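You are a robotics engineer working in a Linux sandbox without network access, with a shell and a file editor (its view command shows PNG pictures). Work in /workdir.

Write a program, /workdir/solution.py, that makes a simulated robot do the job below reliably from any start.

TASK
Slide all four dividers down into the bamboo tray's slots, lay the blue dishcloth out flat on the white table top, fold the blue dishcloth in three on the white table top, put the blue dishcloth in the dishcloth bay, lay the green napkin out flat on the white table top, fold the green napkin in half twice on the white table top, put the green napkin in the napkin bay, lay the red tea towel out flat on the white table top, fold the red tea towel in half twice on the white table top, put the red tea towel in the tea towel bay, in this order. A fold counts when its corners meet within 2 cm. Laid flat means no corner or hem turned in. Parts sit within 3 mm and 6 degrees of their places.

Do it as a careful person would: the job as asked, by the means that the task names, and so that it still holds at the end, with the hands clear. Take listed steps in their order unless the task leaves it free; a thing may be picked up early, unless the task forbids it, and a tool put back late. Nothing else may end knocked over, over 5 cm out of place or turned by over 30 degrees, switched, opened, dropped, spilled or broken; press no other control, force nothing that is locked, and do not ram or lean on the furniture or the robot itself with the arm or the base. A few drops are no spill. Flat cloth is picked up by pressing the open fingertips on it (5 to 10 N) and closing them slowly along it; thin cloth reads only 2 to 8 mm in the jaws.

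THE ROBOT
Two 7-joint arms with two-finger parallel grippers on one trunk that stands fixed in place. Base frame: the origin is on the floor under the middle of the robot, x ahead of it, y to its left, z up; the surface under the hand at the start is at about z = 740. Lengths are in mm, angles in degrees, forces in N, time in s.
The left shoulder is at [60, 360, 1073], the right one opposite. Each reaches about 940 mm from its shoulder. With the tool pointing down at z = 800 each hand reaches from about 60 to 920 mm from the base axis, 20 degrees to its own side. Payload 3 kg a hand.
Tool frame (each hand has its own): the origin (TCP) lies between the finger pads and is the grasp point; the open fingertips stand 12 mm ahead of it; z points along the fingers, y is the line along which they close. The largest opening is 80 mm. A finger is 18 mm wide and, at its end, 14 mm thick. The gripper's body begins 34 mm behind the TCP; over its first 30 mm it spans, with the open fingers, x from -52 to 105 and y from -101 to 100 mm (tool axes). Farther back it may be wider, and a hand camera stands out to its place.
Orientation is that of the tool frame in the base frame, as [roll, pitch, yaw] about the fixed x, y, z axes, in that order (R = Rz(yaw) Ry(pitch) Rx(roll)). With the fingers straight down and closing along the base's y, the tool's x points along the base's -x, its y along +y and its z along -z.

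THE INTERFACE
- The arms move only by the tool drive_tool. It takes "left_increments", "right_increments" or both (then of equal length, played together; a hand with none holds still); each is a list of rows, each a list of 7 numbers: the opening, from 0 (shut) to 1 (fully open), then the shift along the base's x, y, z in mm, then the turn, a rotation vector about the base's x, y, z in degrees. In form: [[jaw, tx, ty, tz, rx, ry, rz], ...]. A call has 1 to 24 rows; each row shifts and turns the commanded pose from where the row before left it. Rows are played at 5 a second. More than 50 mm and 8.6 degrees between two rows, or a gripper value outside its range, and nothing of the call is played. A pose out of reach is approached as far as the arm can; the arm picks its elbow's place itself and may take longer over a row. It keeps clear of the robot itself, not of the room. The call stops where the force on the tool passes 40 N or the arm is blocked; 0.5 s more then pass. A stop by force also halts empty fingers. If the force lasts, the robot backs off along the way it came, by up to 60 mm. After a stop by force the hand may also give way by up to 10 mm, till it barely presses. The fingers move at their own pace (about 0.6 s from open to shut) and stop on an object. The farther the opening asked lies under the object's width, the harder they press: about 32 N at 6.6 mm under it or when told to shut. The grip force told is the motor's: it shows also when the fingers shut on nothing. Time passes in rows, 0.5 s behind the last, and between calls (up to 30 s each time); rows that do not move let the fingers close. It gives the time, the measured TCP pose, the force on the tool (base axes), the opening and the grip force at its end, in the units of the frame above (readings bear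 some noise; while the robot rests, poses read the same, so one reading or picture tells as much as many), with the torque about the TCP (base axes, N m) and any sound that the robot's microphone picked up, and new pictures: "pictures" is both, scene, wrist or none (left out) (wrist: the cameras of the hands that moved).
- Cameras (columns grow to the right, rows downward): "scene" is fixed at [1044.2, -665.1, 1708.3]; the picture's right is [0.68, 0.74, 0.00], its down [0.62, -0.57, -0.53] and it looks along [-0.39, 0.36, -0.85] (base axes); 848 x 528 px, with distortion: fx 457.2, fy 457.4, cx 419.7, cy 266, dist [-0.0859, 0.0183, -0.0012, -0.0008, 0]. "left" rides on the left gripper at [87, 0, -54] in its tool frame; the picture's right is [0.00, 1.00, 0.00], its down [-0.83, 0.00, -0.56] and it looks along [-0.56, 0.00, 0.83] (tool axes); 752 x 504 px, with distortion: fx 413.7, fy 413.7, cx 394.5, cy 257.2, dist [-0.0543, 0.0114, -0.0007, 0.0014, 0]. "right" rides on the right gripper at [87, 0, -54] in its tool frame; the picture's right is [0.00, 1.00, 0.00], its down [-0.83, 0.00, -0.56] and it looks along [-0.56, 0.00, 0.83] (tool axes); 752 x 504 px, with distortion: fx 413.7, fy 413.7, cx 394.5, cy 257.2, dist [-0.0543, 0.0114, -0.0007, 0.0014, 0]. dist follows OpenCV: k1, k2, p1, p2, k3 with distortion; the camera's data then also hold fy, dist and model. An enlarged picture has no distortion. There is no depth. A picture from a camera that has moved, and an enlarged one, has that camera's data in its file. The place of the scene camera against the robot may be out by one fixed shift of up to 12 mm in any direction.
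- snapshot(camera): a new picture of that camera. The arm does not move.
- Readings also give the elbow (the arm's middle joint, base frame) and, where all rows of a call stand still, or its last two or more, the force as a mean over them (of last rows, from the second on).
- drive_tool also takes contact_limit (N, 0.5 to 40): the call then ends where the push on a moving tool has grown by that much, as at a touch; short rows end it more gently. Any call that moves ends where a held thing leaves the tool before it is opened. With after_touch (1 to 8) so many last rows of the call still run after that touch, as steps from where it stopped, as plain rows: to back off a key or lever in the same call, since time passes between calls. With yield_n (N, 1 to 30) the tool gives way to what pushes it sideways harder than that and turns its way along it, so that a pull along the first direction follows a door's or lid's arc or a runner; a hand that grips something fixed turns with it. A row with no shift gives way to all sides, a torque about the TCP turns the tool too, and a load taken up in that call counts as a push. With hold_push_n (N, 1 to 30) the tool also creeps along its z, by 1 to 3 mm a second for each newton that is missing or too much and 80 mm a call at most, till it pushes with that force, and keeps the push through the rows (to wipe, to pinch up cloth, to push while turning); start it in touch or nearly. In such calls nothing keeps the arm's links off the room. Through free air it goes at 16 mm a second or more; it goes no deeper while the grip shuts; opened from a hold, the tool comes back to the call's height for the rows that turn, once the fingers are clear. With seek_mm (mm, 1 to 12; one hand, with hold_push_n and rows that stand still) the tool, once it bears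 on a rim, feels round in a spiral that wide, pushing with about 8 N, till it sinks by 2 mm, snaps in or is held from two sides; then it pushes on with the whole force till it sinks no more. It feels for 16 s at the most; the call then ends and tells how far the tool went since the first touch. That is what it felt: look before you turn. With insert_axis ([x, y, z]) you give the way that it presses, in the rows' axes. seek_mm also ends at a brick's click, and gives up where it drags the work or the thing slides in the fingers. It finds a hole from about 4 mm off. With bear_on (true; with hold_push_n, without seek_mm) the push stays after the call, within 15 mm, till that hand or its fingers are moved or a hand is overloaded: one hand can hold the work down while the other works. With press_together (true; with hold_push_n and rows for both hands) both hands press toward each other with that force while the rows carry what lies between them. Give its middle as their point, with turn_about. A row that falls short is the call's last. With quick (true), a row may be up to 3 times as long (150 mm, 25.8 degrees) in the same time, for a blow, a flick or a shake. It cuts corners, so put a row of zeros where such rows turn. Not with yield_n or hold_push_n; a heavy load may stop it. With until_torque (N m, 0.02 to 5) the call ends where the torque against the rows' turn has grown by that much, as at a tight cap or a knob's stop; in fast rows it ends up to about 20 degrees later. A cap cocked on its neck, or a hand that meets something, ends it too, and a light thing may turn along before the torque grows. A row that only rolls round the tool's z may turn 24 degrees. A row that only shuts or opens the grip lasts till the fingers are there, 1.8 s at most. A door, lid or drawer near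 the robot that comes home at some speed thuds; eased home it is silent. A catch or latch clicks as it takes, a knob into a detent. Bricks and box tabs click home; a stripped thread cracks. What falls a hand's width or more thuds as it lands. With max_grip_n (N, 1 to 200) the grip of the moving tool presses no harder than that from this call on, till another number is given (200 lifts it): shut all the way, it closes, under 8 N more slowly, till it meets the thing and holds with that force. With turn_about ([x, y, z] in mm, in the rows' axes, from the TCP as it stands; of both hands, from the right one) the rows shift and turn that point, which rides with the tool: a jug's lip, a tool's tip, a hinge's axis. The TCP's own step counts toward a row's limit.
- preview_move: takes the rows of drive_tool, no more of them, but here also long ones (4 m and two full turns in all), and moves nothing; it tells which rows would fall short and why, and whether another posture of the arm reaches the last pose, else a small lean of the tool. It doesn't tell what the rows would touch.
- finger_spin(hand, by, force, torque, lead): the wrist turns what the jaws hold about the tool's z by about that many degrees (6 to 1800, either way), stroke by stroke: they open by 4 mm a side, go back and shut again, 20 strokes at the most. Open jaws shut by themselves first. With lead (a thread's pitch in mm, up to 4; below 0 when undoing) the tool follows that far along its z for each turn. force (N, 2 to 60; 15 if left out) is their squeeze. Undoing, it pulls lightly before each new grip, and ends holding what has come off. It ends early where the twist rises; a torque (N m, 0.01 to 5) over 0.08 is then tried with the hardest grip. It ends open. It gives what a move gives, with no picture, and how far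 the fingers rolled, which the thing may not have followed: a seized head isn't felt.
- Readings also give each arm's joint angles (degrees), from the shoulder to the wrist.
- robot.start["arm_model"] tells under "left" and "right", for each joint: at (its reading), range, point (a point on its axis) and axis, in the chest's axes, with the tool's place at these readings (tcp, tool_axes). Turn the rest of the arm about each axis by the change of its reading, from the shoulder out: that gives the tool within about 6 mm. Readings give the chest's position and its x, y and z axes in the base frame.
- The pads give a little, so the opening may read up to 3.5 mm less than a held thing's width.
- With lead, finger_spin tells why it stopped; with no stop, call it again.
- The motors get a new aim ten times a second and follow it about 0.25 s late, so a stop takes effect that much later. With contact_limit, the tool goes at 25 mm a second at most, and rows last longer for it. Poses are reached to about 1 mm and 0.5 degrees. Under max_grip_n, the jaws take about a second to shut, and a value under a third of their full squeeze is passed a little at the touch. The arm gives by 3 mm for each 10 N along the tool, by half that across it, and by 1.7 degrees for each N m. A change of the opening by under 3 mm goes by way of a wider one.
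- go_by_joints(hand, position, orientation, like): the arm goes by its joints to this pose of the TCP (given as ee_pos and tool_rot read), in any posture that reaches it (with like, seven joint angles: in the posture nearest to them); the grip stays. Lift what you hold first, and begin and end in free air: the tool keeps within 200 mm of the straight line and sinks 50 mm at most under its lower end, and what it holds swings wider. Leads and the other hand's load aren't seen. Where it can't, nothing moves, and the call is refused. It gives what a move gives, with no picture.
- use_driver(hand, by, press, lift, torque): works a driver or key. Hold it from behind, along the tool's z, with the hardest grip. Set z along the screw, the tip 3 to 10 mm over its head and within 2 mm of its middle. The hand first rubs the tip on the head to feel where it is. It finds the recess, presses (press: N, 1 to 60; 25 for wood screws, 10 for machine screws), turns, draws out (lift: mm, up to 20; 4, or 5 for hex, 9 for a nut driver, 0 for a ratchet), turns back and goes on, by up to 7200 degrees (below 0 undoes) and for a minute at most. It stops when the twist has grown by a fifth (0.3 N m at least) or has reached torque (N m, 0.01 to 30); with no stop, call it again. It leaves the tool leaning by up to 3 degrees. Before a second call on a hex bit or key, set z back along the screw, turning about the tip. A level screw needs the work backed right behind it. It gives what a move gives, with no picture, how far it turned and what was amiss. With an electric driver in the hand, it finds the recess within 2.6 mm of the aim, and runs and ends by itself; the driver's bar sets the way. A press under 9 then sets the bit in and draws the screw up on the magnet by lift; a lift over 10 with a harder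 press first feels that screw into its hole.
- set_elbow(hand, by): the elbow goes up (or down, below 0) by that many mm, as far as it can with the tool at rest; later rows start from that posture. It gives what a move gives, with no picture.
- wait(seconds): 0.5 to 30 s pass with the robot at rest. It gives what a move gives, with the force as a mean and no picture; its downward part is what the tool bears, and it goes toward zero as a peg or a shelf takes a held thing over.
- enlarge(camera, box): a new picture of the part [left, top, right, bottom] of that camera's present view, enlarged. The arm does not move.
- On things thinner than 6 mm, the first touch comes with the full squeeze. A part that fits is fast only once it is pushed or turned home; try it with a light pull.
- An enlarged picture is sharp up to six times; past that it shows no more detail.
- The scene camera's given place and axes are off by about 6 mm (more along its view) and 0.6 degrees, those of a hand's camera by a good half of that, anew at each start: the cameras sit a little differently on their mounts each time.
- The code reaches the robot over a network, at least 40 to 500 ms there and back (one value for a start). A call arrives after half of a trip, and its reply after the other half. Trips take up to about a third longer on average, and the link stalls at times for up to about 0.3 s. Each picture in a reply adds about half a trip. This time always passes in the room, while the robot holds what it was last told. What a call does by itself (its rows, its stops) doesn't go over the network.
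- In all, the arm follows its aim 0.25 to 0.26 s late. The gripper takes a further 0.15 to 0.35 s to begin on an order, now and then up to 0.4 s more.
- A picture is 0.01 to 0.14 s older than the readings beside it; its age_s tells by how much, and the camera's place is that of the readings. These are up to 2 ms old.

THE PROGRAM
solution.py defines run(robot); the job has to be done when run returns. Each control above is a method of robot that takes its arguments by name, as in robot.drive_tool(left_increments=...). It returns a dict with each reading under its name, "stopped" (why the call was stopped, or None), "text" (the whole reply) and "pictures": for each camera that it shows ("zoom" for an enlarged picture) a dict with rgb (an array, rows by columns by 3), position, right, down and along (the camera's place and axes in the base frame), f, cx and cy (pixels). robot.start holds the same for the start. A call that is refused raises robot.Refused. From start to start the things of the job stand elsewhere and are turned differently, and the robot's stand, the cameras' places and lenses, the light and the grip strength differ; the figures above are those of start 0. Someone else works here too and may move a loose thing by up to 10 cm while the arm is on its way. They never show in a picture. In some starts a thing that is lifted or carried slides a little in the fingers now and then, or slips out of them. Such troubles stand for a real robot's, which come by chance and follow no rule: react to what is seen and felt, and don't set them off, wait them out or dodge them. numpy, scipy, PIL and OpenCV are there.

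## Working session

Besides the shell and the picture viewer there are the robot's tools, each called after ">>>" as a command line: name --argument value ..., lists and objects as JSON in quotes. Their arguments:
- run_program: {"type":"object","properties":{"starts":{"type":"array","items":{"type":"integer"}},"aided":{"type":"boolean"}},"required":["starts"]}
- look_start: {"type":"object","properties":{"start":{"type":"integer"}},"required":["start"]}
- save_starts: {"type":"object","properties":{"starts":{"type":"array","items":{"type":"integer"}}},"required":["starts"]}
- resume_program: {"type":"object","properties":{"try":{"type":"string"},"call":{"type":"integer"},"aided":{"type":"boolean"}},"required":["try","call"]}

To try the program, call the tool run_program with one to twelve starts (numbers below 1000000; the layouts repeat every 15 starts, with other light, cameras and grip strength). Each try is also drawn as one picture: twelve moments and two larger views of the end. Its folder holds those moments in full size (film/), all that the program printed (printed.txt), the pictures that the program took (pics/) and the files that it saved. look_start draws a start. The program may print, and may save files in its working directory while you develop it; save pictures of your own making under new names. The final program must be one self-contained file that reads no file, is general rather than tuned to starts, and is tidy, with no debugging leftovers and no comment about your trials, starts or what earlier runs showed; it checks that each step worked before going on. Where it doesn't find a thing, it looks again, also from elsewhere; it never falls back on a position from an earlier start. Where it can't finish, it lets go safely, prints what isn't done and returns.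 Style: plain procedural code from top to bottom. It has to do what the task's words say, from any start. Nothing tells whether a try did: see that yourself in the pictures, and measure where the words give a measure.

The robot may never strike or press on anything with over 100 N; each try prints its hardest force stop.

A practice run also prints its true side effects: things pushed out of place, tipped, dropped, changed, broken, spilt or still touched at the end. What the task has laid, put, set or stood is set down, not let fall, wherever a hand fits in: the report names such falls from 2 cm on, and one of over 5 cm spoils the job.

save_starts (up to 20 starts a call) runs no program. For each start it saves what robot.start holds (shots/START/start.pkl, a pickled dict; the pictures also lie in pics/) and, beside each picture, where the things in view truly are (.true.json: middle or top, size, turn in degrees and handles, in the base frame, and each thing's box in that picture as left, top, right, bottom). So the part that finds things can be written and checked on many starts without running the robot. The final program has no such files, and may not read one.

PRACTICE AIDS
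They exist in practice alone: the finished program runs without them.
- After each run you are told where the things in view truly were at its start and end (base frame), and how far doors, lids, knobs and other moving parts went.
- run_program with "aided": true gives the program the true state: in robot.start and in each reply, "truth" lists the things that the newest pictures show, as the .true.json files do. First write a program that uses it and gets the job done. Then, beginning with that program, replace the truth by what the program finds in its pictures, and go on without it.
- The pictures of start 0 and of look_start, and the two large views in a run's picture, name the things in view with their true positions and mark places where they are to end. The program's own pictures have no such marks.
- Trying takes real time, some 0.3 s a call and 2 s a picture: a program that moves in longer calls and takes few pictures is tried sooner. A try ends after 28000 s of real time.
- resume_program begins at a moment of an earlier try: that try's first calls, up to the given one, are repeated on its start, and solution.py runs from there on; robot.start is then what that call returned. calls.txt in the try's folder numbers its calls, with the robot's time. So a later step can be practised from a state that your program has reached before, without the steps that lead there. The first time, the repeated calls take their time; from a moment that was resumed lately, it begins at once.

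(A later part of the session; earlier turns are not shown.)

```bash
cd /workdir; cat src/a_motion.py src/b_camera.py src/i_run.py; cat dev.py exp11.py
```

```text
import itertools
import math

import cv2
import numpy as np
from scipy import ndimage, optimize
from scipy.spatial.transform import Rotation

# Lengths are in mm, angles in degrees, forces in N; places are in the robot's base frame.
HANDS = ("left", "right")
DOWN = np.diag([-1.0, 1.0, -1.0])
UP = np.array([0.0, 0.0, 1.0])
SHOULDER = {"left": np.array([60.0, 360.0, 1073.0]), "right": np.array([60.0, -360.0, 1073.0])}
CAMERA_IN_TOOL = np.array([87.0, 0.0, -54.0])
CAMERA_PITCH = 34.3
FINGERTIP = 12.0
TABLE = 740.0

state = {}


# ---------------------------------------------------------------- geometry

def unit(v):
    return np.asarray(v, float) / max(np.linalg.norm(v), 1e-9)


def heading(angle):
    return np.array([math.cos(math.radians(angle)), math.sin(math.radians(angle)), 0.0])


def bearing(v):
    return math.degrees(math.atan2(v[1], v[0]))


def wrap(angle, period=360.0):
    return (angle + period / 2) % period - period / 2


def turn(axis, angle):
    return Rotation.from_rotvec(unit(axis) * angle, degrees=True).as_matrix()


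def at(p, z):
    return np.array([p[0], p[1], z], float)


def tool(yaw, lean=0.0, toward=0.0):
    """Fingers down, turned by yaw, their tips then swung by lean toward the given bearing."""
    return turn(heading(toward - 90), lean) @ turn(UP, yaw) @ DOWN


def reach_margin(hand, p, R):
    """How much farther the arm could stretch at this tool pose."""
    flange = np.asarray(p) - 207 * R[:, 2] - SHOULDER[hand]
    along = flange @ R[:, 2]
    return 700 - math.hypot(along, np.linalg.norm(flange - along * R[:, 2]) - 88)


# ---------------------------------------------------------------- motion

def position(hand):
    return np.array(state["reply"][hand + "_ee_pos"], float)


def orientation(hand):
    return Rotation.from_euler("xyz", state["reply"][hand + "_tool_rot"], degrees=True).as_matrix()


def opening(hand):
    return state["reply"][hand + "_grip_width"]


def aim(hand):
    return state["aim"][hand]


def take_reply(reply):
    """Keep the newest readings, and hold the tracked aim of each hand close to where it really is."""
    state["reply"] = reply
    for hand in HANDS:
        p, R, jaw = aim(hand)
        miss = position(hand) - p
        twist = Rotation.from_matrix(orientation(hand) @ R.T).as_rotvec()
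        gain = 1.0 if np.linalg.norm(miss) > 2.5 or np.linalg.norm(twist) > 0.02 else 0.3
        state["aim"][hand] = (p + gain * miss, Rotation.from_rotvec(gain * twist).as_matrix() @ R, jaw)
    return reply


def way(hand, p=None, R=None, jaw=None, speed=240.0, rows=1):
    """A waypoint of one hand; what is left out stays as it is. jaw is the opening in mm."""
    return {hand: (p, R, jaw), "speed": speed, "rows": rows}


def both(*ways):
    """Waypoints of different hands, to be reached together."""
    joined = {key: value for w in ways for key, value in w.items()}
    return {**joined, "speed": min(w["speed"] for w in ways), "rows": max(w["rows"] for w in ways)}


def yaw_and_swing(hand, R):
    """An orientation as a turn about the vertical, within the wrist's range, followed by a swing of the fingers."""
    quaternion = Rotation.from_matrix(R @ DOWN).as_quat()
    middle = 40.0 if hand == "right" else -40.0
    yaw = middle + wrap(2 * bearing(quaternion[[3, 2]]) - middle)
    return np.r_[yaw, Rotation.from_matrix(R @ tool(yaw).T).as_rotvec(degrees=True)]


def go(*ways, pictures=None, tries=3, **options):
    """Drive through the waypoints in as few calls as possible; a plain move that falls short is taken up again."""
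    hands = [h for h in HANDS if any(h in w for w in ways)]
    quick = any(w["speed"] > 250 for w in ways)
    now = dict(state["aim"])
    steps = []
    for w in ways:
        legs, count = {}, w["rows"]
        for h in hands:
            goal = [now[h][i] if v is None else v for i, v in enumerate(w.get(h, (None,) * 3))]
            legs[h] = [np.r_[p, yaw_and_swing(h, R), jaw] for p, R, jaw in (now[h], goal)]
            change = legs[h][1] - legs[h][0]
            count = max(count, math.ceil(np.linalg.norm(change[:3]) * 5 / w["speed"] - 1e-6),
                        math.ceil(1.1 * np.linalg.norm(change[3:7]) / (8.0 * max(1.0, w["speed"] / 250))))
        for k in range(count):
            rows = {}
            for h, (first, last) in legs.items():
                v = first + (last - first) * (k + 1) / count
                R = Rotation.from_rotvec(v[4:7], degrees=True).as_matrix() @ tool(v[3])
                spin = Rotation.from_matrix(R @ now[h][1].T).as_rotvec(degrees=True)
                rows[h] = [float(np.clip(v[7] / 80, 0, 1)), *map(float, v[:3] - now[h][0]), *map(float, spin)]
                now[h] = (v[:3], R, v[7])
            steps.append((rows, dict(now)))
    for first in range(0, len(steps), 24):
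        part = steps[first:first + 24]
        arguments = {h + "_increments": [rows[h] for rows, _ in part] for h in hands}
        if pictures and first + 24 >= len(steps):
            arguments["pictures"] = pictures
        state["aim"] = {**state["aim"], **{h: part[-1][1][h] for h in hands}}
        reply = take_reply(state["robot"].drive_tool(**arguments, **options, **({"quick": True} if quick else {})))
        if reply["stopped"]:
            break
        misses = [max(np.linalg.norm(position(h) - aims[h][0]) for h in hands) for _, aims in part]
        if misses[-1] > 15 and tries > 1 and not options:
            note("short", np.round(misses), tries)
            rest = steps[first + int(np.argmin(misses)):]
            return go(*[both(*[way(h, *aims[h]) for h in hands]) for _, aims in rest], pictures=pictures, tries=tries - 1)
    return reply


def begin(robot):
    state.update(robot=robot, reply=robot.start, aim={}, filled=[], mount={h: np.zeros(6) for h in HANDS})
    for hand in HANDS:
        shut = robot.start[hand + "_finger_force"] > 5
        state["aim"][hand] = (position(hand), orientation(hand), 0.0 if shut else min(opening(hand), 80.0))


def camera_pose(p, yaw, tilt=0.0):
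    """The tool pose that puts a hand's camera at p, looking down; tilt swings its view toward yaw."""
    R = tool(yaw, tilt - CAMERA_PITCH, yaw)
    return np.asarray(p, float) - R @ CAMERA_IN_TOOL, R


def park(hand):
    side = 1 if hand == "left" else -1
    return way(hand, [420, 470 * side, 1050], tool(0), speed=450)


def unwind(hand):
    """Bring an arm whose shoulder has wound itself round back to its plain posture; the hand has to be in free air."""
    if abs(state["reply"][hand + "_joint angles"][2]) > 60:
        note("unwind", hand, state["reply"][hand + "_joint angles"])
        try:
            take_reply(state["robot"].go_by_joints(hand=hand, position=[630, 340 if hand == "left" else -340, 1010],
                                                   orientation=[180, 0, 180], like=[0, 10, 0, 115, 0, 55, 0]))
        except state["robot"].Refused:
            pass


def viewpoint(hand, target, height, yaw, tilts=(0, 12, 24, 34)):
    """A tool pose in reach from which the camera has the target in view, as steeply as can be."""
    inward = unit(at(SHOULDER[hand] - at(target, 0), 0))
    for shift in range(0, 600, 20):
        for tilt in tilts:
            eye = at(target, TABLE + height) - heading(yaw) * height * math.tan(math.radians(tilt)) * 0.85
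            p, R = camera_pose(eye + shift * inward, yaw, tilt)
            if reach_margin(hand, p, R) > 8:
                return p, R
    return p, R


# ---------------------------------------------------------------- cameras

def project(cam, points):
    """Pixel coordinates of points of the base frame."""
    d = np.asarray(points, float) - cam["position"]
    depth = np.maximum(d @ cam["along"], 1.0)
    x, y = np.clip(d @ cam["right"] / depth, -1.4, 1.4), np.clip(d @ cam["down"] / depth, -1.4, 1.4)
    if cam.get("dist") is not None:
        k1, k2, p1, p2, k3 = cam["dist"]
        r2 = x * x + y * y
        gain = 1 + r2 * (k1 + r2 * (k2 + r2 * k3))
        x, y = (x * gain + 2 * p1 * x * y + p2 * (r2 + 2 * x * x),
                y * gain + p1 * (r2 + 2 * y * y) + 2 * p2 * x * y)
    return np.stack([cam["f"] * x + cam["cx"], cam.get("fy", cam["f"]) * y + cam["cy"]], -1)


def sample(image, pixels, outside=0):
    """Values of a picture at an array of pixel coordinates."""
    pixels = np.asarray(pixels, np.float32)
    grid = pixels.reshape(-1, pixels.shape[-2], 2)
    values = cv2.remap(image, grid, None, cv2.INTER_LINEAR, borderValue=(outside,) * 3)
    return values.reshape(pixels.shape[:-1] + image.shape[2:])


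def plane_grid(box, z, step=1.0):
    """Points of a level plane; rows run along x and columns along y."""
    xs, ys = np.meshgrid(np.arange(box[0], box[1], step), np.arange(box[2], box[3], step), indexing="ij")
    return np.stack([xs, ys, np.full_like(xs, z, dtype=float)], -1)


def remounted(cam, mount):
    """The camera shifted and turned in its own axes by three lengths and three angles."""
    axes = np.column_stack([cam["right"], cam["down"], cam["along"]])
    turned = axes @ Rotation.from_rotvec(mount[3:], degrees=True).as_matrix()
    return {**cam, "position": cam["position"] + axes @ mount[:3],
            "right": turned[:, 0], "down": turned[:, 1], "along": turned[:, 2]}


def finger_mask(cam, gap):
    """The pixels of a hand's camera that its own fingers may cover."""
    c, s = math.cos(math.radians(CAMERA_PITCH)), math.sin(math.radians(CAMERA_PITCH))
    own = {**cam, "position": CAMERA_IN_TOOL, "right": np.array([0.0, 1.0, 0.0]),
           "down": np.array([-c, 0.0, -s]), "along": np.array([-s, 0.0, c])}
    mask = np.zeros(cam["rgb"].shape[:2], np.uint8)
    for side in (-1, 1):
        corners = [(x, side * (gap / 2 + y), z) for x in (-12, 12)
                   for y, z in ((-4, 14), (17, 14), (-4, -10), (18, -3), (4, -30), (38, -30))]
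        cv2.fillConvexPoly(mask, cv2.convexHull(np.int32(project(own, corners))), 1)
    return mask > 0


def make_view(cam, valid):
    """A picture with the table's colour taken as white; valid marks the pixels that can be trusted."""
    rgb = cam["rgb"].astype(np.float32) + 4
    spread = np.log(rgb.max(2) / rgb.min(2))
    light = rgb.mean(2)
    bright = valid & (light > 0.6 * np.percentile(light[valid], 90)) & (rgb.max(2) < 250)
    pale = bright & (spread < np.clip(np.percentile(np.r_[spread[bright], 0], 15) + 0.1, 0.33, 0.55))
    white = np.median(rgb[pale], 0) if pale.sum() > 2000 else np.full(3, np.percentile(light, 90))
    colour = (rgb / white).astype(np.float32)
    logs = np.log(cv2.GaussianBlur(colour, (0, 0), 0.7))
    return {**cam, "colour": colour, "logs": logs, "valid": valid.astype(np.float32)}


def view_of(hand):
    """The newest picture of a hand's camera, ready for measuring."""
    picture = state["reply"]["pictures"].get(hand) or state["robot"].snapshot(camera=hand)["pictures"][hand]
    cam = remounted(picture, state["mount"][hand])
    return make_view(cam, ~finger_mask(cam, opening(hand)))


def scene_view(corners):
    """A new picture of the scene camera, ready for measuring the part of the table within these corners."""
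    cam = state["robot"].snapshot(camera="scene")["pictures"]["scene"]
    return make_view(cam, cv2.fillConvexPoly(np.zeros(cam["rgb"].shape[:2], np.uint8), np.int32(project(cam, corners)), 1) > 0)


def look(hand, target, height, yaw, *others, tilts=(0, 12, 24, 34)):
    """Bring a hand's camera over the target and take a picture; others are waypoints of the other hand."""
    go(both(way(hand, *viewpoint(hand, target, height, yaw, tilts), 80, speed=450), *others), pictures="wrist")
    return view_of(hand)


def seen(view, points):
    return sample(view["valid"], project(view, points)) > 0.99


def hue_and_depth(logs):
    """The hue (0 is red, 45 orange, 90 yellow) and the depth of a colour, whatever the light on it."""
    red, yellow = logs[..., 0] - logs[..., 1], logs[..., 1] - logs[..., 2]
    return np.degrees(np.arctan2(yellow, red)), np.hypot(red, yellow)


def is_bamboo(logs):
    hue, depth = hue_and_depth(logs)
    return (hue > 47) & (hue < 80) & (depth > 0.3)


def is_walnut(logs, yellowest=44):
    hue, depth = hue_and_depth(logs)
    return (hue > 8) & (hue < yellowest) & (depth > 0.17)


def is_table(logs):
    return (np.ptp(logs, axis=-1) < 0.22) & (logs.mean(-1) > -1.1)


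def table_map(views, box, z, step, test):
    """Per point of a level plane, the share of the pictures showing it in which it passes the test; nan if none does."""
    grid = plane_grid(box, z, step)
    votes, count = 0.0, 0.0
    for view in views:
        pixels = project(view, grid)
        shown = sample(view["valid"], pixels) > 0.99
        votes, count = votes + shown * test(sample(view["logs"], pixels)), count + shown
    return np.where(count > 0, votes / np.maximum(count, 1), np.nan)


# ---------------------------------------------------------------- the job

def do_job(undone):
    """Work through the job in its order, striking each step that is done from the list."""
    if not survey():
        return
    state["home"] = state["tray"].copy()
    filled = put_in_dividers()
    put_tray_back()
    if not filled:
        return
    undone.pop(0)
    calibrate_left_camera()
    names = list(CLOTHS)
    for k, name in enumerate(names):
        clear_work_area(names[k + 1:])
        if put_away(name) != "in its bay":
            break
        undone.pop(0)
    put_tray_back()


def run(robot):
    begin(robot)
    undone = ["slide the dividers into the tray's slots"] + [f"lay out and fold the {name} and put it in its bay" for name in CLOTHS]
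    try:
        do_job(undone)
    except robot.Refused as refusal:
        print("Stopped, since a move was refused:", refusal)
    set_down_cloth()
    go(both(*map(park, HANDS)))
    for step in undone:
        print("Not done:", step)
"""Development helpers: loads the source parts into one namespace and logs the calls."""
import glob, time, json, os, pickle
import numpy as np, cv2
def load_src(ns, parts=None):
    for f in sorted(glob.glob('/workdir/src/*.py')):
        if parts is None or os.path.basename(f)[0] in parts:
            exec(compile(open(f).read(), f, 'exec'), ns)
class Logged:
    def __init__(s, robot):
        s.r = robot; s.start = robot.start; s.Refused = robot.Refused; s.t0 = time.time(); s.n = 0; s.now = 0; s.cap = 1e9
        s.log = open('calls.log', 'w'); s.truth = robot.start.get('truth')
    def __getattr__(s, name):
        def call(**kw):
            if s.now > s.cap: raise Cap()
            r = getattr(s.r, name)(**kw); s.n += 1; s.now = r.get('time') or s.now
            if r.get('truth'): s.truth = r['truth']
            opts = {k: v for k, v in kw.items() if 'increments' not in k}
            hs = [h for h in ('left', 'right') if h + '_increments' in kw]
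            nrows = len(kw[hs[0] + '_increments']) if hs else 0
            line = '%d real %.0f sim %s %s rows %d %s' % (s.n, time.time() - s.t0, r.get('time'), name, nrows, opts)
            for h in hs:
                line += ' | %s %s %s f %s w %s' % (h[0], r[h + '_ee_pos'], r[h + '_tool_rot'], r.get(h + '_mean force', r[h + '_force']), r[h + '_grip_width']) + ' j ' + str([round(a) for a in r[h + '_joint angles']])
            if hs:
                tail = r['text'].split('chest axes')[-1].split('\n', 1)
                if len(tail) > 1: line += ' || ' + tail[1].replace('\n', ' / ')[:170]
                odd = [l for l in r['text'].split('chest axes')[0].split('\n') if l and not l.startswith(('time', 'left_', 'right_', 'chest')) and 'joints allow' not in l]
                if odd: line += ' ## ' + ' / '.join(odd)[:250]
            s.log.write(line + '\n'); s.log.flush()
            return r
        return call
def things(truth, name): return [t for t in truth if t['name'] == name]
def load(f):
    c = json.load(open(f[:-4] + '.json'))
    c = {k: (np.array(v) if isinstance(v, list) else v) for k, v in c.items()}
    c['rgb'] = cv2.imread(f)[..., ::-1].copy()
    return c
def top(ns, cam, box, z=742, step=1.0, grid=True):
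    im = ns['sample'](cam['rgb'], ns['project'](cam, ns['plane_grid'](box, z, step)))[..., ::-1].copy()
    if grid:
        for x in range(int(np.ceil(box[0] / 50) * 50), int(box[1]), 50):
            r = int((x - box[0]) / step); cv2.putText(im, str(x), (0, r + 4), 0, 0.35, (0, 0, 255), 1)
            for y in range(int(np.ceil(box[2] / 50) * 50), int(box[3]), 50):
                c = int((y - box[2]) / step); cv2.drawMarker(im, (c, r), (0, 0, 0), cv2.MARKER_CROSS, 3)
        for y in range(int(np.ceil(box[2] / 50) * 50), int(box[3]), 50):
            cv2.putText(im, str(y), (int((y - box[2]) / step) - 10, 10), 0, 0.35, (0, 0, 255), 1)
    return im
def quiet(ns):
    """Send the program's prints to notes.txt."""
    import builtins
    f = open('notes.txt', 'w'); np.set_printoptions(precision=2, suppress=True, linewidth=200)
    def p(*a):
        r = ns['state'].get('robot'); builtins.print('[%s]' % getattr(r, 'n', ''), *a, file=f, flush=True)
    ns['print'] = p; cv2.setNumThreads(1)
def draw(ns, view, outline, corners=(), marks=(), text='', half=None):
    c = (outline.min(0) + outline.max(0)) / 2; h = half or max(np.ptp(outline, axis=0).max() / 2 + 25, 130)
    box = (c[0] - h, c[0] + h, c[1] - h, c[1] + h); k = 2 * h / 460
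    im = top(ns, view, box, 742, k)
    px = lambda p: (int((p[1] - box[2]) / k), int((p[0] - box[0]) / k))
    for p in outline[::3]: cv2.circle(im, px(p), 0, (0, 255, 255))
    for q in corners:
        if q['rating'] > 0.04:
            cv2.line(im, px(q['tip']), px(q['tip'] - 10 * ns['heading'](q['inward'])), (0, 0, 0), 1)
            cv2.putText(im, '%d/%d' % (q['rating'] * 100, q['angle']), px(q['tip'] - 14 * ns['heading'](q['inward']) - [0, 10, 0]), 0, 0.45, (160, 0, 160), 1)
    for p in marks: cv2.circle(im, px(p), 8, (0, 200, 255), 2)
    cv2.putText(im, text, (30, 30), 0, 0.55, (0, 0, 0), 2)
    return im[:460, :460]
class Cap(Exception): pass
def dump_dividers(ns):
    """Practice only: get the dividers out of the work area by the true state."""
    st, go, way, tool, at = ns['state'], ns['go'], ns['way'], ns['tool'], ns['at']
    y = st['tray'][1]
    for rep in range(3):
        ns['look']('right', (640, y + 330), 480, 90)
        ds = [d for d in things(st['robot'].truth, 'tray divider') if d['centre'][1] > y + 200 and d['centre'][2] > 700]
        if not ds: break
        for d in sorted(ds, key=lambda d: d['centre'][0]):
            p = at(d['centre'], max(d['centre'][2] + 10, 754)); a = d['yaw'] % 180
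            lean = next((l for l in range(0, 40, 2) if ns['reach_margin']('right', p, tool(a, l, a - 90)) > 0), 40)
            R = tool(a, lean, a - 90)
            go(way('right', p - 70 * R[:, 2], R, 44 if d['centre'][2] > 755 else 70, speed=600), way('right', p, speed=200), way('right', jaw=0))
            go(way('right', p + [-20, 0, 100], speed=300), way('right', [560 + 10 * ds.index(d), y - 200, 880], tool(0), speed=600), way('right', jaw=70))
def bin_cloth(ns, name, to=None):
    st, go, way, at = ns['state'], ns['go'], ns['way'], ns['at']
    t = things(st['robot'].start['truth'], name)[0]; p = at(t['centre'], 760)
    h = 'left' if to is not None else 'right'
    if h == 'right' and ns['reach_margin'](h, p, ns['DOWN']) < -30:
        bin_cloth(ns, name, np.array([620., 0, 0])); p = np.array([620., 0, 760])
    yaw = ns['tool'](-90 * ns['SIDE'][h])
    go(ns['both'](ns['carry'](h, p + [0, 0, 90], yaw, jaw=70, speed=500), ns['park'](ns['OTHER'][h])), ns['carry'](h, p + [0, 0, 6], yaw, speed=150), way(h, jaw=0))
    to = np.array([560 + 170 * (name[0] == 'g'), st['tray'][1] - 255, 0]) if to is None else to
    go(ns['carry'](h, at(p, 990), yaw), ns['carry'](h, at(to, 990), yaw, speed=400), ns['carry'](h, at(to, 835), yaw), way(h, jaw=70), ns['carry'](h, at(to, 950), yaw, speed=400))
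def sweep_dividers(ns):
    """Practice only: shove the dividers off the near edge, by the true state."""
    st, go, way, tool, at = ns['state'], ns['go'], ns['way'], ns['tool'], ns['at']
    y = st['tray'][1]
    ds = [d for d in things(st['robot'].start['truth'], 'tray divider')]
    for rep in range(3):
        if not ds: break
        d = max(ds, key=lambda d: d['centre'][0]); x = d['centre'][0] + abs(np.cos(np.radians(d['yaw']))) * 60 + 30
        yy = d['centre'][1] if rep else np.mean([e['centre'][1] for e in ds])
        R = ns['reaching']('right', np.array([x, yy, 775]), tool(0))
        go(way('right', [x, yy, 850], R, 80, speed=600), way('right', [x, yy, 772], speed=300), way('right', [min(x, 780), yy, 770], tool(0), speed=240), way('right', [435, yy, 770], speed=240), way('right', [435, yy, 900], speed=600))
        ns['look']('right', (640, y + 330), 480, 90)
        ds = [d for d in things(st['robot'].truth, 'tray divider') if d['centre'][1] > y + 190 and d['centre'][2] > 700]

def resumed(ns, robot, edge=460, y=-505):
    robot = Logged(robot); ns['begin'](robot); st = ns['state']
    st.update(edge=edge, tray=np.array([752., y, 740, 0, 0, 0]), drop=5, n=0, k=0, bite=0, press=7, watch=lambda tag: None); st['way round'] = 1
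    return robot
def zoom(ns, p, half=110):
    st = ns['state']; cam = st['scene']; c = ns['project'](cam, np.array(p, float))
    r = st['robot'].enlarge(camera='scene', box=[int(max(c[0] - half, 0)), int(max(c[1] - half * 0.62, 0)), int(min(c[0] + half, 848)), int(min(c[1] + half * 0.62, 528))])
    st['z'] = st.get('z', 0) + 1
    cv2.imwrite('z%02d.png' % st['z'], r['pictures']['zoom']['rgb'][..., ::-1])
def restore(ns, folder):
    """Practice only: the calibration that an earlier try printed."""
    import re
    st = ns['state']
    for line in open('/workdir/runs/%s/notes.txt' % folder):
        groups = [np.array(g.split(), float) for g in re.findall(r'\[([-0-9. e]+)\]', line)[1:]]
        if ' calibrated ' in line:
            st['tray'] = groups[0]; st['mount']['right'] = groups[1]; st['edge'] = float(line.split()[-1])
        elif re.match(r'\[\d+\] left \d+ \[', line): st['mount']['left'] = groups[0]

def hooks(ns, to_file=True):
    """note, shot and watch for the development lines of src/."""
    import builtins
    st = ns['state']; f = open('notes.txt', 'w') if to_file else None
    np.set_printoptions(precision=1, suppress=True, linewidth=250, legacy='1.25'); cv2.setNumThreads(1)
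    def tidy(a):
        if isinstance(a, (float, np.floating)): return round(float(a), 2)
        if isinstance(a, dict): return {k: tidy(v) for k, v in a.items()}
        if isinstance(a, (list, tuple)): return [tidy(v) for v in a]
        return a
    def note(*a):
        builtins.print('[%s %.0f]' % (getattr(st.get('robot'), 'n', ''), st['reply']['time']), *map(tidy, a), file=f, flush=True)
    plain = ns['view_of']
    def view_of(hand):
        st['view'] = plain(hand); return st['view']
    def shot(tag, outline, corners=(), marks=(), fold=False):
        if outline is None: return note('shot', tag, None)
        st['n'] = st.get('n', 0) + 1; q = ns['quadrangle_of'](outline)
        note('shot', st['n'], tag, 'area', round(ns['area_of'](outline)), 'at', q.mean(0)[:2], ns['side_lengths'](q), np.array(ns['departure'](outline, q)))
        if 'view' in st:
            cv2.imwrite('%s%02d.png' % ('f' if fold else 'r', st['n']), draw(ns, st['view'], outline, corners, marks, '%s %s' % (st.get('k', ''), tag), 110 if fold and np.ptp(outline, axis=0).max() < 205 else None))
    def watch(tag, half):
        if tag not in st.get('watched', ()): return
        if 'scene' not in st: st['scene'] = st['robot'].snapshot(camera='scene')['pictures']['scene']
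        hs = [h for h in ns['HANDS'] if ns['aim'](h)[2] < 5] or ns['HANDS']
        p = np.mean([ns['position'](h) for h in hs], 0); p[2] = (p[2] + 740) / 2
        zoom(ns, p, half); note('watch', tag, st['z'], [ns['opening'](h) for h in hs])
    def close_up(p, half, tag):
        hand = [h for h in ns['HANDS'] if h in st['reply'].get('pictures', {})]
        if 'view' not in st or not st.get('close ups'): return
        hand = min(ns['HANDS'], key=lambda h: np.linalg.norm(ns['position'](h) - st['view']['position']))
        c = ns['project'](st['view'], np.array(p, float)); c = np.clip(c, [half, half * 0.67], [752 - half, 504 - half * 0.67])
        r = st['robot'].enlarge(camera=hand, box=[int(c[0] - half), int(c[1] - half * 0.67), int(c[0] + half), int(c[1] + half * 0.67)])
        cv2.imwrite('c%02d%s.png' % (st['n'], tag), r['pictures']['zoom']['rgb'][..., ::-1])
    ns.update(close_up=close_up, flaw=lambda p: close_up(p, 70, 'w'))
    ns.update(note=note, print=note, view_of=view_of, shot=shot, watch=watch)

def drop_cloth(ns, name):
    """Practice only: get a cloth out of the way, wherever it is."""
    st, go, way, at = ns['state'], ns['go'], ns['way'], ns['at']
    ns['set_down_cloth']()
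    for _ in range(2):
        outline, _ = ns['see_cloth'](name, ns['work_place'](650), 520)
        if outline is None: return
        h = ns['take_heap'](outline, outline.mean(0))
        if h:
            p, R, _ = ns['aim'](h); to = np.array([330., 150 * ns['SIDE'][h], 0])
            go(ns['carry'](h, at(p, 960), R), ns['carry'](h, at(to, 960), R), way(h, at(to, 820)), way(h, jaw=70), way(h, at(to, 1000)))
            return
import sys, time, os, traceback
sys.path.insert(0, '/workdir')
import dev, rs
dev.load_src(globals()); dev.hooks(globals())
plain_shot, plain_watch = shot, watch
def save_wrists(tag):
    r = state['reply']; state['w'] = state.get('w', 0) + 1
    ims = [r['pictures'][h]['rgb'][100:, 100:650, ::-1].copy() for h in HANDS if h in r['pictures']]
    if len(ims) < 2: return
    for im, h in zip(ims, HANDS): cv2.putText(im, '%s %s %s %.1f' % (state['k'], tag, h[0], opening(h)), (5, 40), 0, 0.7, (0, 0, 255), 2)
    cv2.imwrite('w%02d.png' % state['w'], np.hstack(ims))
def watch(tag, half):
    if tag == 'peeled': save_wrists(tag); state['second'] = True
    if tag == 'down' and not state.pop('second', False): return
    if tag == 'down': rs.wrists(globals(), tag)
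    plain_watch(tag, half)
def shot(tag, outline, corners=(), marks=(), fold=False):
    plain_shot(tag, outline, corners, marks, fold)
    if fold and outline is not None:
        if not tag.startswith('crumpled'):
            close_up(middle_of(outline), 0.62 * np.ptp(outline, axis=0).max() + 40, 't')
        if tag.startswith('folded once >') and np.ptp(outline, axis=0).max() < 260:
            corner = quadrangle_of(outline)[0]
            look('right', corner + [25, 25, 0], 170, 45, tilts=(48,)); close_up(corner + [35, 35, 0], 230, 'o')
        state['robot'].cap = max(state['robot'].cap, min(state['robot'].now + 100, 900)) if not tag.endswith(('crumpled', 'bay')) else state['robot'].cap
def run(robot):
    robot = dev.Logged(robot); begin(robot)
    k = state['k'] = int(os.getcwd().split('start')[-1])
    names = list(CLOTHS); n = 1 + k % 2
    state['watched'] = ('hung', 'drawn', 'down', 'towed'); state['close ups'] = True
    state['tilts'] = ((2, 4, 0.5), (3.5, 2, 0.5))[k // 2 % 2]
    try:
        survey(); state['home'] = state['tray'].copy()
        robot.cap = 400
        try:
            note('DIVIDERS', put_in_dividers()); put_tray_back()
        except dev.Cap:
            robot.cap = 1e9; note('DIVIDERS capped'); let_go(HANDS)
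        robot.cap = 1e9
        calibrate_left_camera()
        for other in names[:n]: dev.bin_cloth(globals(), other)
        robot.cap = 700
        for j in range(n, 3):
            if robot.now > 560 and j > n: break
            note('CLOTH', names[j])
            clear_work_area(names[j + 1:])
            result = put_away(names[j]); note('RESULT', names[j], result)
            if result != 'in its bay': break
        robot.cap = 1e9
        put_tray_back()
    except dev.Cap:
        note('CAPPED')
    except Exception:
        note(traceback.format_exc())
```

```bash
cd /workdir; cat old/src_0810/h_folding.py
```

```text
# ---------------------------------------------------------------- folding a cloth and putting it in its bay

FARTHEST_BAY = 735.0


def bay_place(name, inward=TRAY_WIDTH / 2, z=TABLE):
    """A point on the middle line of the cloth's bay, this far in from the outside of the tray's left wall."""
    return placed(state["tray"], [BAYS[name][0] * state["way round"], TRAY_WIDTH / 2 - inward, z - TABLE])


def grip_across(corners, share, inset=11):
    """The poses for pinching a cloth at its left and right side, this share of the way along it; None if out of reach.

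    inset is how far in from its side the right hand pinches."""
    right, left = corners[0] + share * (corners[1] - corners[0]), corners[3] + share * (corners[2] - corners[3])
    axis = axis_from(right, left)
    spots = {"left": at(left - 11 * heading(axis), TABLE), "right": at(right + inset * heading(axis), TABLE)}
    leans = hem_leans(axis, np.linalg.norm(spots["left"] - spots["right"]))
    poses = {hand: (spot, leaning(hand, spot, *leans[hand], most=36)) for hand, spot in spots.items()}
    return poses if -15 < axis < 195 and all(R is not None for _, R in poses.values()) else None


def first_fold_grip(name, outline):
    """The poses for pinching a flat cloth to fold it along its long sides; None where it lies badly for that."""
    corners, (short, long) = quadrangle_of(outline), CLOTHS[name]["sides"]
    if CLOTHS[name]["thirds"]:
        return grip_across(corners, 2 / 3) if abs(axis_from(*corners[[0, 3]]) - 90) < 25 else None
    turned = [np.roll(corners, k, 0) for k in (0, 1, -1)]
    grips = [grip_across(c, 1 / 2 + state.get("bias", 5) / short) for c in turned if side_lengths(c)[3] > long - 30]
    return next((grip for grip in grips if grip), None)


def take_across(poses, gap, force):
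    """Pinch with both hands and try the hold. Gives the span, the middle and the axis of the line between them, or None."""
    if not poses:
        return None
    if pinch(poses, dict.fromkeys(HANDS, gap), force):
        left, right = (at(position(hand) - over([0, 0], orientation(hand)), TABLE) for hand in HANDS)
        rise(HANDS, 10)
        note("across", [opening(h) for h in HANDS], left - poses["left"][0], right - poses["right"][0], [state["reply"][h + "_force"] for h in HANDS])
        return np.linalg.norm(left - right) + 1, (left + right) / 2, axis_from(right, left)
    go(both(*[way(hand, jaw=gap, rows=5) for hand in HANDS]), hold_push_n=5)
    rise(HANDS)
    return None


def fold_in_three(name, outline, gap):
    """Carry the line two thirds of the way in over to the near hem, so that the cloth lies in three layers."""
    line = take_across(first_fold_grip(name, outline), gap, 8)
    if line:
        span, middle, axis = line
        third = CLOTHS[name]["sides"][0] / 3
        radius = third - gap / 2
        arc = ((15 - third, 18), (-0.4 * radius, 0.7 * radius), (0.3 * radius, 0.75 * radius), (0.75 * radius, 0.5 * radius), (radius - 3, 13))
        lay_crease(gap, axis + 90, *[hold(span, middle + (third + s) * heading(axis + 90), height, axis, speed=80) for s, height in arc])
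    state["facing"] = 90
    return middle_of(outline)


def lay_crease(gap, outward, *ways):
    """Carry the pinched crease along the waypoints and undo the pinch; a cloth that doesn't get there is just set down."""
    if both_hold():
        go(*ways)
        note("down", [(opening(h), state["reply"][h + "_force"]) for h in HANDS], (state["reply"]["stopped"] or "")[:60])
        watch("down", 70)
    if both_hold() and all(np.linalg.norm(position(hand) - ways[-1][hand][0]) < 25 for hand in HANDS):
        release(HANDS, outward, gap)
    else:
        set_down_cloth()


def fold_once(name, outline, gap):
    """Lift the cloth by its middle line till both halves hang, and draw them down on the table, crease first.

    The strip is laid aslant, so that both hands fit at its middle."""
    short, place, back = CLOTHS[name]["sides"][0], work_place(665, 20), heading(-45)
    line = take_across(first_fold_grip(name, outline), gap, 8)
    if line:
        span, middle, axis = line
        free, crease = (short - gap) / 2, place - (short / 4 - gap / 2) * back
        start = crease + (free + 45) * back
        go(*swing(span, (middle, free + 25, axis), (start, free + 25, 45), speed=130), hold(span, start, free + 15, 45, rows=4))
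        path = ((free + 20, free - 10), (free / 2 + 32, free / 2 + 5), (40, 25), (0, 7))
        lay_crease(gap, 135, *[hold(span, crease + s * back, height, 45, speed=120) for s, height in path])
    return place


def fold_again(name, outline, gap):
    """Lift the strip by its middle, and draw both halves over the table's near edge, which lays them on one another."""
    edge, long = state["edge"], CLOTHS[name]["sides"][1]
    crease = work_place(np.clip(bay_place(name)[0], edge + long / 2 + 50, FARTHEST_BAY - 15))
    line = take_across(grip_across(seen_along(quadrangle_of(outline), 45), 1 / 2 - state.get("bias2", 3) / long, 20), gap, 9)
    if line:
        span, middle, axis = line
        height, brink = (long - gap) / 2 + 25, work_place(edge - 115)
        go(*swing(span, (middle, height, axis), (work_place(580), height, 90), speed=130))
        watch("lifted", 80)
        lay_crease(gap, 0, hold(span, brink, height, 90, speed=200), hold(span, brink, 10, 90, speed=200), hold(span, brink, 10, 90, rows=2),
                   hold(span, work_place(edge - 35), 9, 90, speed=100), hold(span, work_place(edge + 25), 8, 90, speed=60),
                   hold(span, work_place(edge + 60), 10, 90, speed=130), hold(span, crease, 9, 90, speed=130))
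    state["facing"] = 180
    return crease - [long / 4, 0, 0]


def take_crease(edge, inward):
    """Pinch a folded cloth at the middle of its last crease: one finger rests on it, the other pushes the crease to that."""
    gap, u = 40, heading(inward)
    if press_on({"right": (edge + 12 * u, tool(inward - 90))}, {"right": gap}, 3):
        p = aim("right")[0]
        go(way("right", jaw=gap * 7 / 8), way("right", p + 14 * u, jaw=0, rows=7), way("right", p + 16 * u),
           way("right", rows=2), hold_push_n=3)
    note("crease", position("right"), opening("right"), state["reply"]["stopped"])
    return has_cloth("right")


def tow(name, inward, trail):
    """Tow the held cloth over the table and the tray's wall into its bay.

    The hand turns as the cloth trails behind it, and swings wide to bring the tail in line with the bay."""
    p, R, _ = aim("right")
    offset, tail = yaw_and_swing("right", R)[0] - inward, at(p, TABLE) + trail * heading(inward)
    end, across = TRAY_WIDTH / 2 + 0.45 * trail + 5, heading(state["tray"][3])
    depths, heights = (-100, -25, 30, 0.6 * end, end - 25, end), (p[2] - TABLE + 16, 90, 90, 63, 38, 24)
    ways, p = [way("right", p + 12 * UP, speed=60)], at(p, TABLE)
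    depth = TRAY_WIDTH / 2 - own_axes(state["tray"], p)[1]
    while depth < end - 1:
        wide = np.clip(0.6 * (bay_place(name) - tail) @ across, -45, 45) * np.clip(-depth / 120, 0, 1)
        p = p + min(23, end - depth) * unit(bay_place(name, depth + 60) + wide * across - p)
        depth, tail = TRAY_WIDTH / 2 - own_axes(state["tray"], p)[1], p + trail * unit(tail - p)
        ways.append(way("right", p + np.interp(depth, depths, heights) * UP, tool(bearing(tail - p) + offset), speed=120))
    go(*ways)
    state["facing"] = yaw_and_swing("right", orientation("right"))[0] - offset
    watch("towed", 70)


def put_in_bay(name, near):
    """Bring the bay within reach, and tow the folded cloth into it."""
    if locate_tray() is not None and bay_place(name)[0] > FARTHEST_BAY + 10:
        slide_tray(state["tray"] - [bay_place(name)[0] - FARTHEST_BAY, 0, 0, 0, 0, 0])
        locate_tray()
    outline, _ = find_cloth(name, near, 380)
    if outline is None:
        return
    corners = seen_along(quadrangle_of(outline), state["facing"])
    edge, tail = at(corners[[0, 3]].mean(0), TABLE), at(corners[[1, 2]].mean(0), TABLE)
    inward, length = bearing(tail - edge) % 360, np.linalg.norm(tail - edge)
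    if CLOTHS[name]["thirds"]:
        if pinch({"right": (edge + 20 * heading(inward), tool(inward))}, {"right": 80}, 9):
            tow(name, inward, length - 20)
        let_go(["right"], 50)
    else:
        if take_crease(edge, inward):
            tow(name, inward, length - 30)
        release(["right"], state["facing"] - 180, 40)


def fits_size(outline, width, length, slack):
    """Whether an outline is a rectangle of this size, closely enough for the corners of its layers to meet."""
    corners = quadrangle_of(outline)
    sides = side_lengths(corners)
    misfits = [sides - [a, b, a, b] for a, b in ((width, length), (length, width))]
    return any(-20 * slack < m.min() and m.max() < 14 * slack for m in misfits) and max(departure(outline, corners)) < 14 * slack


def stage_of(name, outline, slack):
    """How far a cloth has come, as far as its outline tells."""
    short, long = CLOTHS[name]["sides"]
    folded = (short / 3, long) if CLOTHS[name]["thirds"] else (short / 2, long / 2)
    if inside_tray(outline).any():
        in_bay = (np.abs((outline - bay_place(name)) @ axes_of(state["tray"]))[:, :2] < [BAYS[name][1] / 2 + 8, 156]).all()
        return "in its bay" if in_bay and fits_size(outline, *folded, slack + 0.4) else "crumpled"
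    if fits_size(outline, *folded, slack):
        return "folded"
    if fits_size(outline, short / 2, long, slack + 0.2):
        return "folded once"
    return "flat" if is_flat(name, outline) else "crumpled"


def put_away(name):
    """Lay a cloth flat, fold it and put it in its bay. A step that fails is repeated; a spoilt fold is begun anew."""
    stages = ["crumpled", "flat"] + ["folded once"] * (not CLOTHS[name]["thirds"]) + ["folded", "in its bay"]
    stage, near, repeats, setbacks = "crumpled", work_place(700, 250), 0, 0
    while stage != "in its bay" and setbacks < 6:
        if stage == "crumpled":
            outline = lay_out_flat(name, near, setbacks > 0)
        else:
            if stage == "folded":
                put_in_bay(name, near)
                near = bay_place(name)
            elif stage == "folded once":
                near = fold_again(name, outline, 56 + 7 * repeats)
            elif CLOTHS[name]["thirds"]:
                near = fold_in_three(name, outline, CLOTHS[name]["gap"] + 5 * repeats)
            else:
                near = fold_once(name, outline, CLOTHS[name]["gap"] + 5 * repeats)
            outline, _ = find_cloth(name, near, 400)
        if outline is None:
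            break
        shown, near = stage_of(name, outline, 1 + 0.12 * setbacks), middle_of(outline)
        shot("%s > %s" % (stage, shown), outline, marks=quadrangle_of(outline), fold=True)
        if shown == stages[stages.index(stage) + 1]:
            stage, repeats = shown, 0
        elif shown == stage and repeats < 2:
            repeats += 1
        else:
            stage, repeats, setbacks = "crumpled", 0, setbacks + 1
    return stage
```

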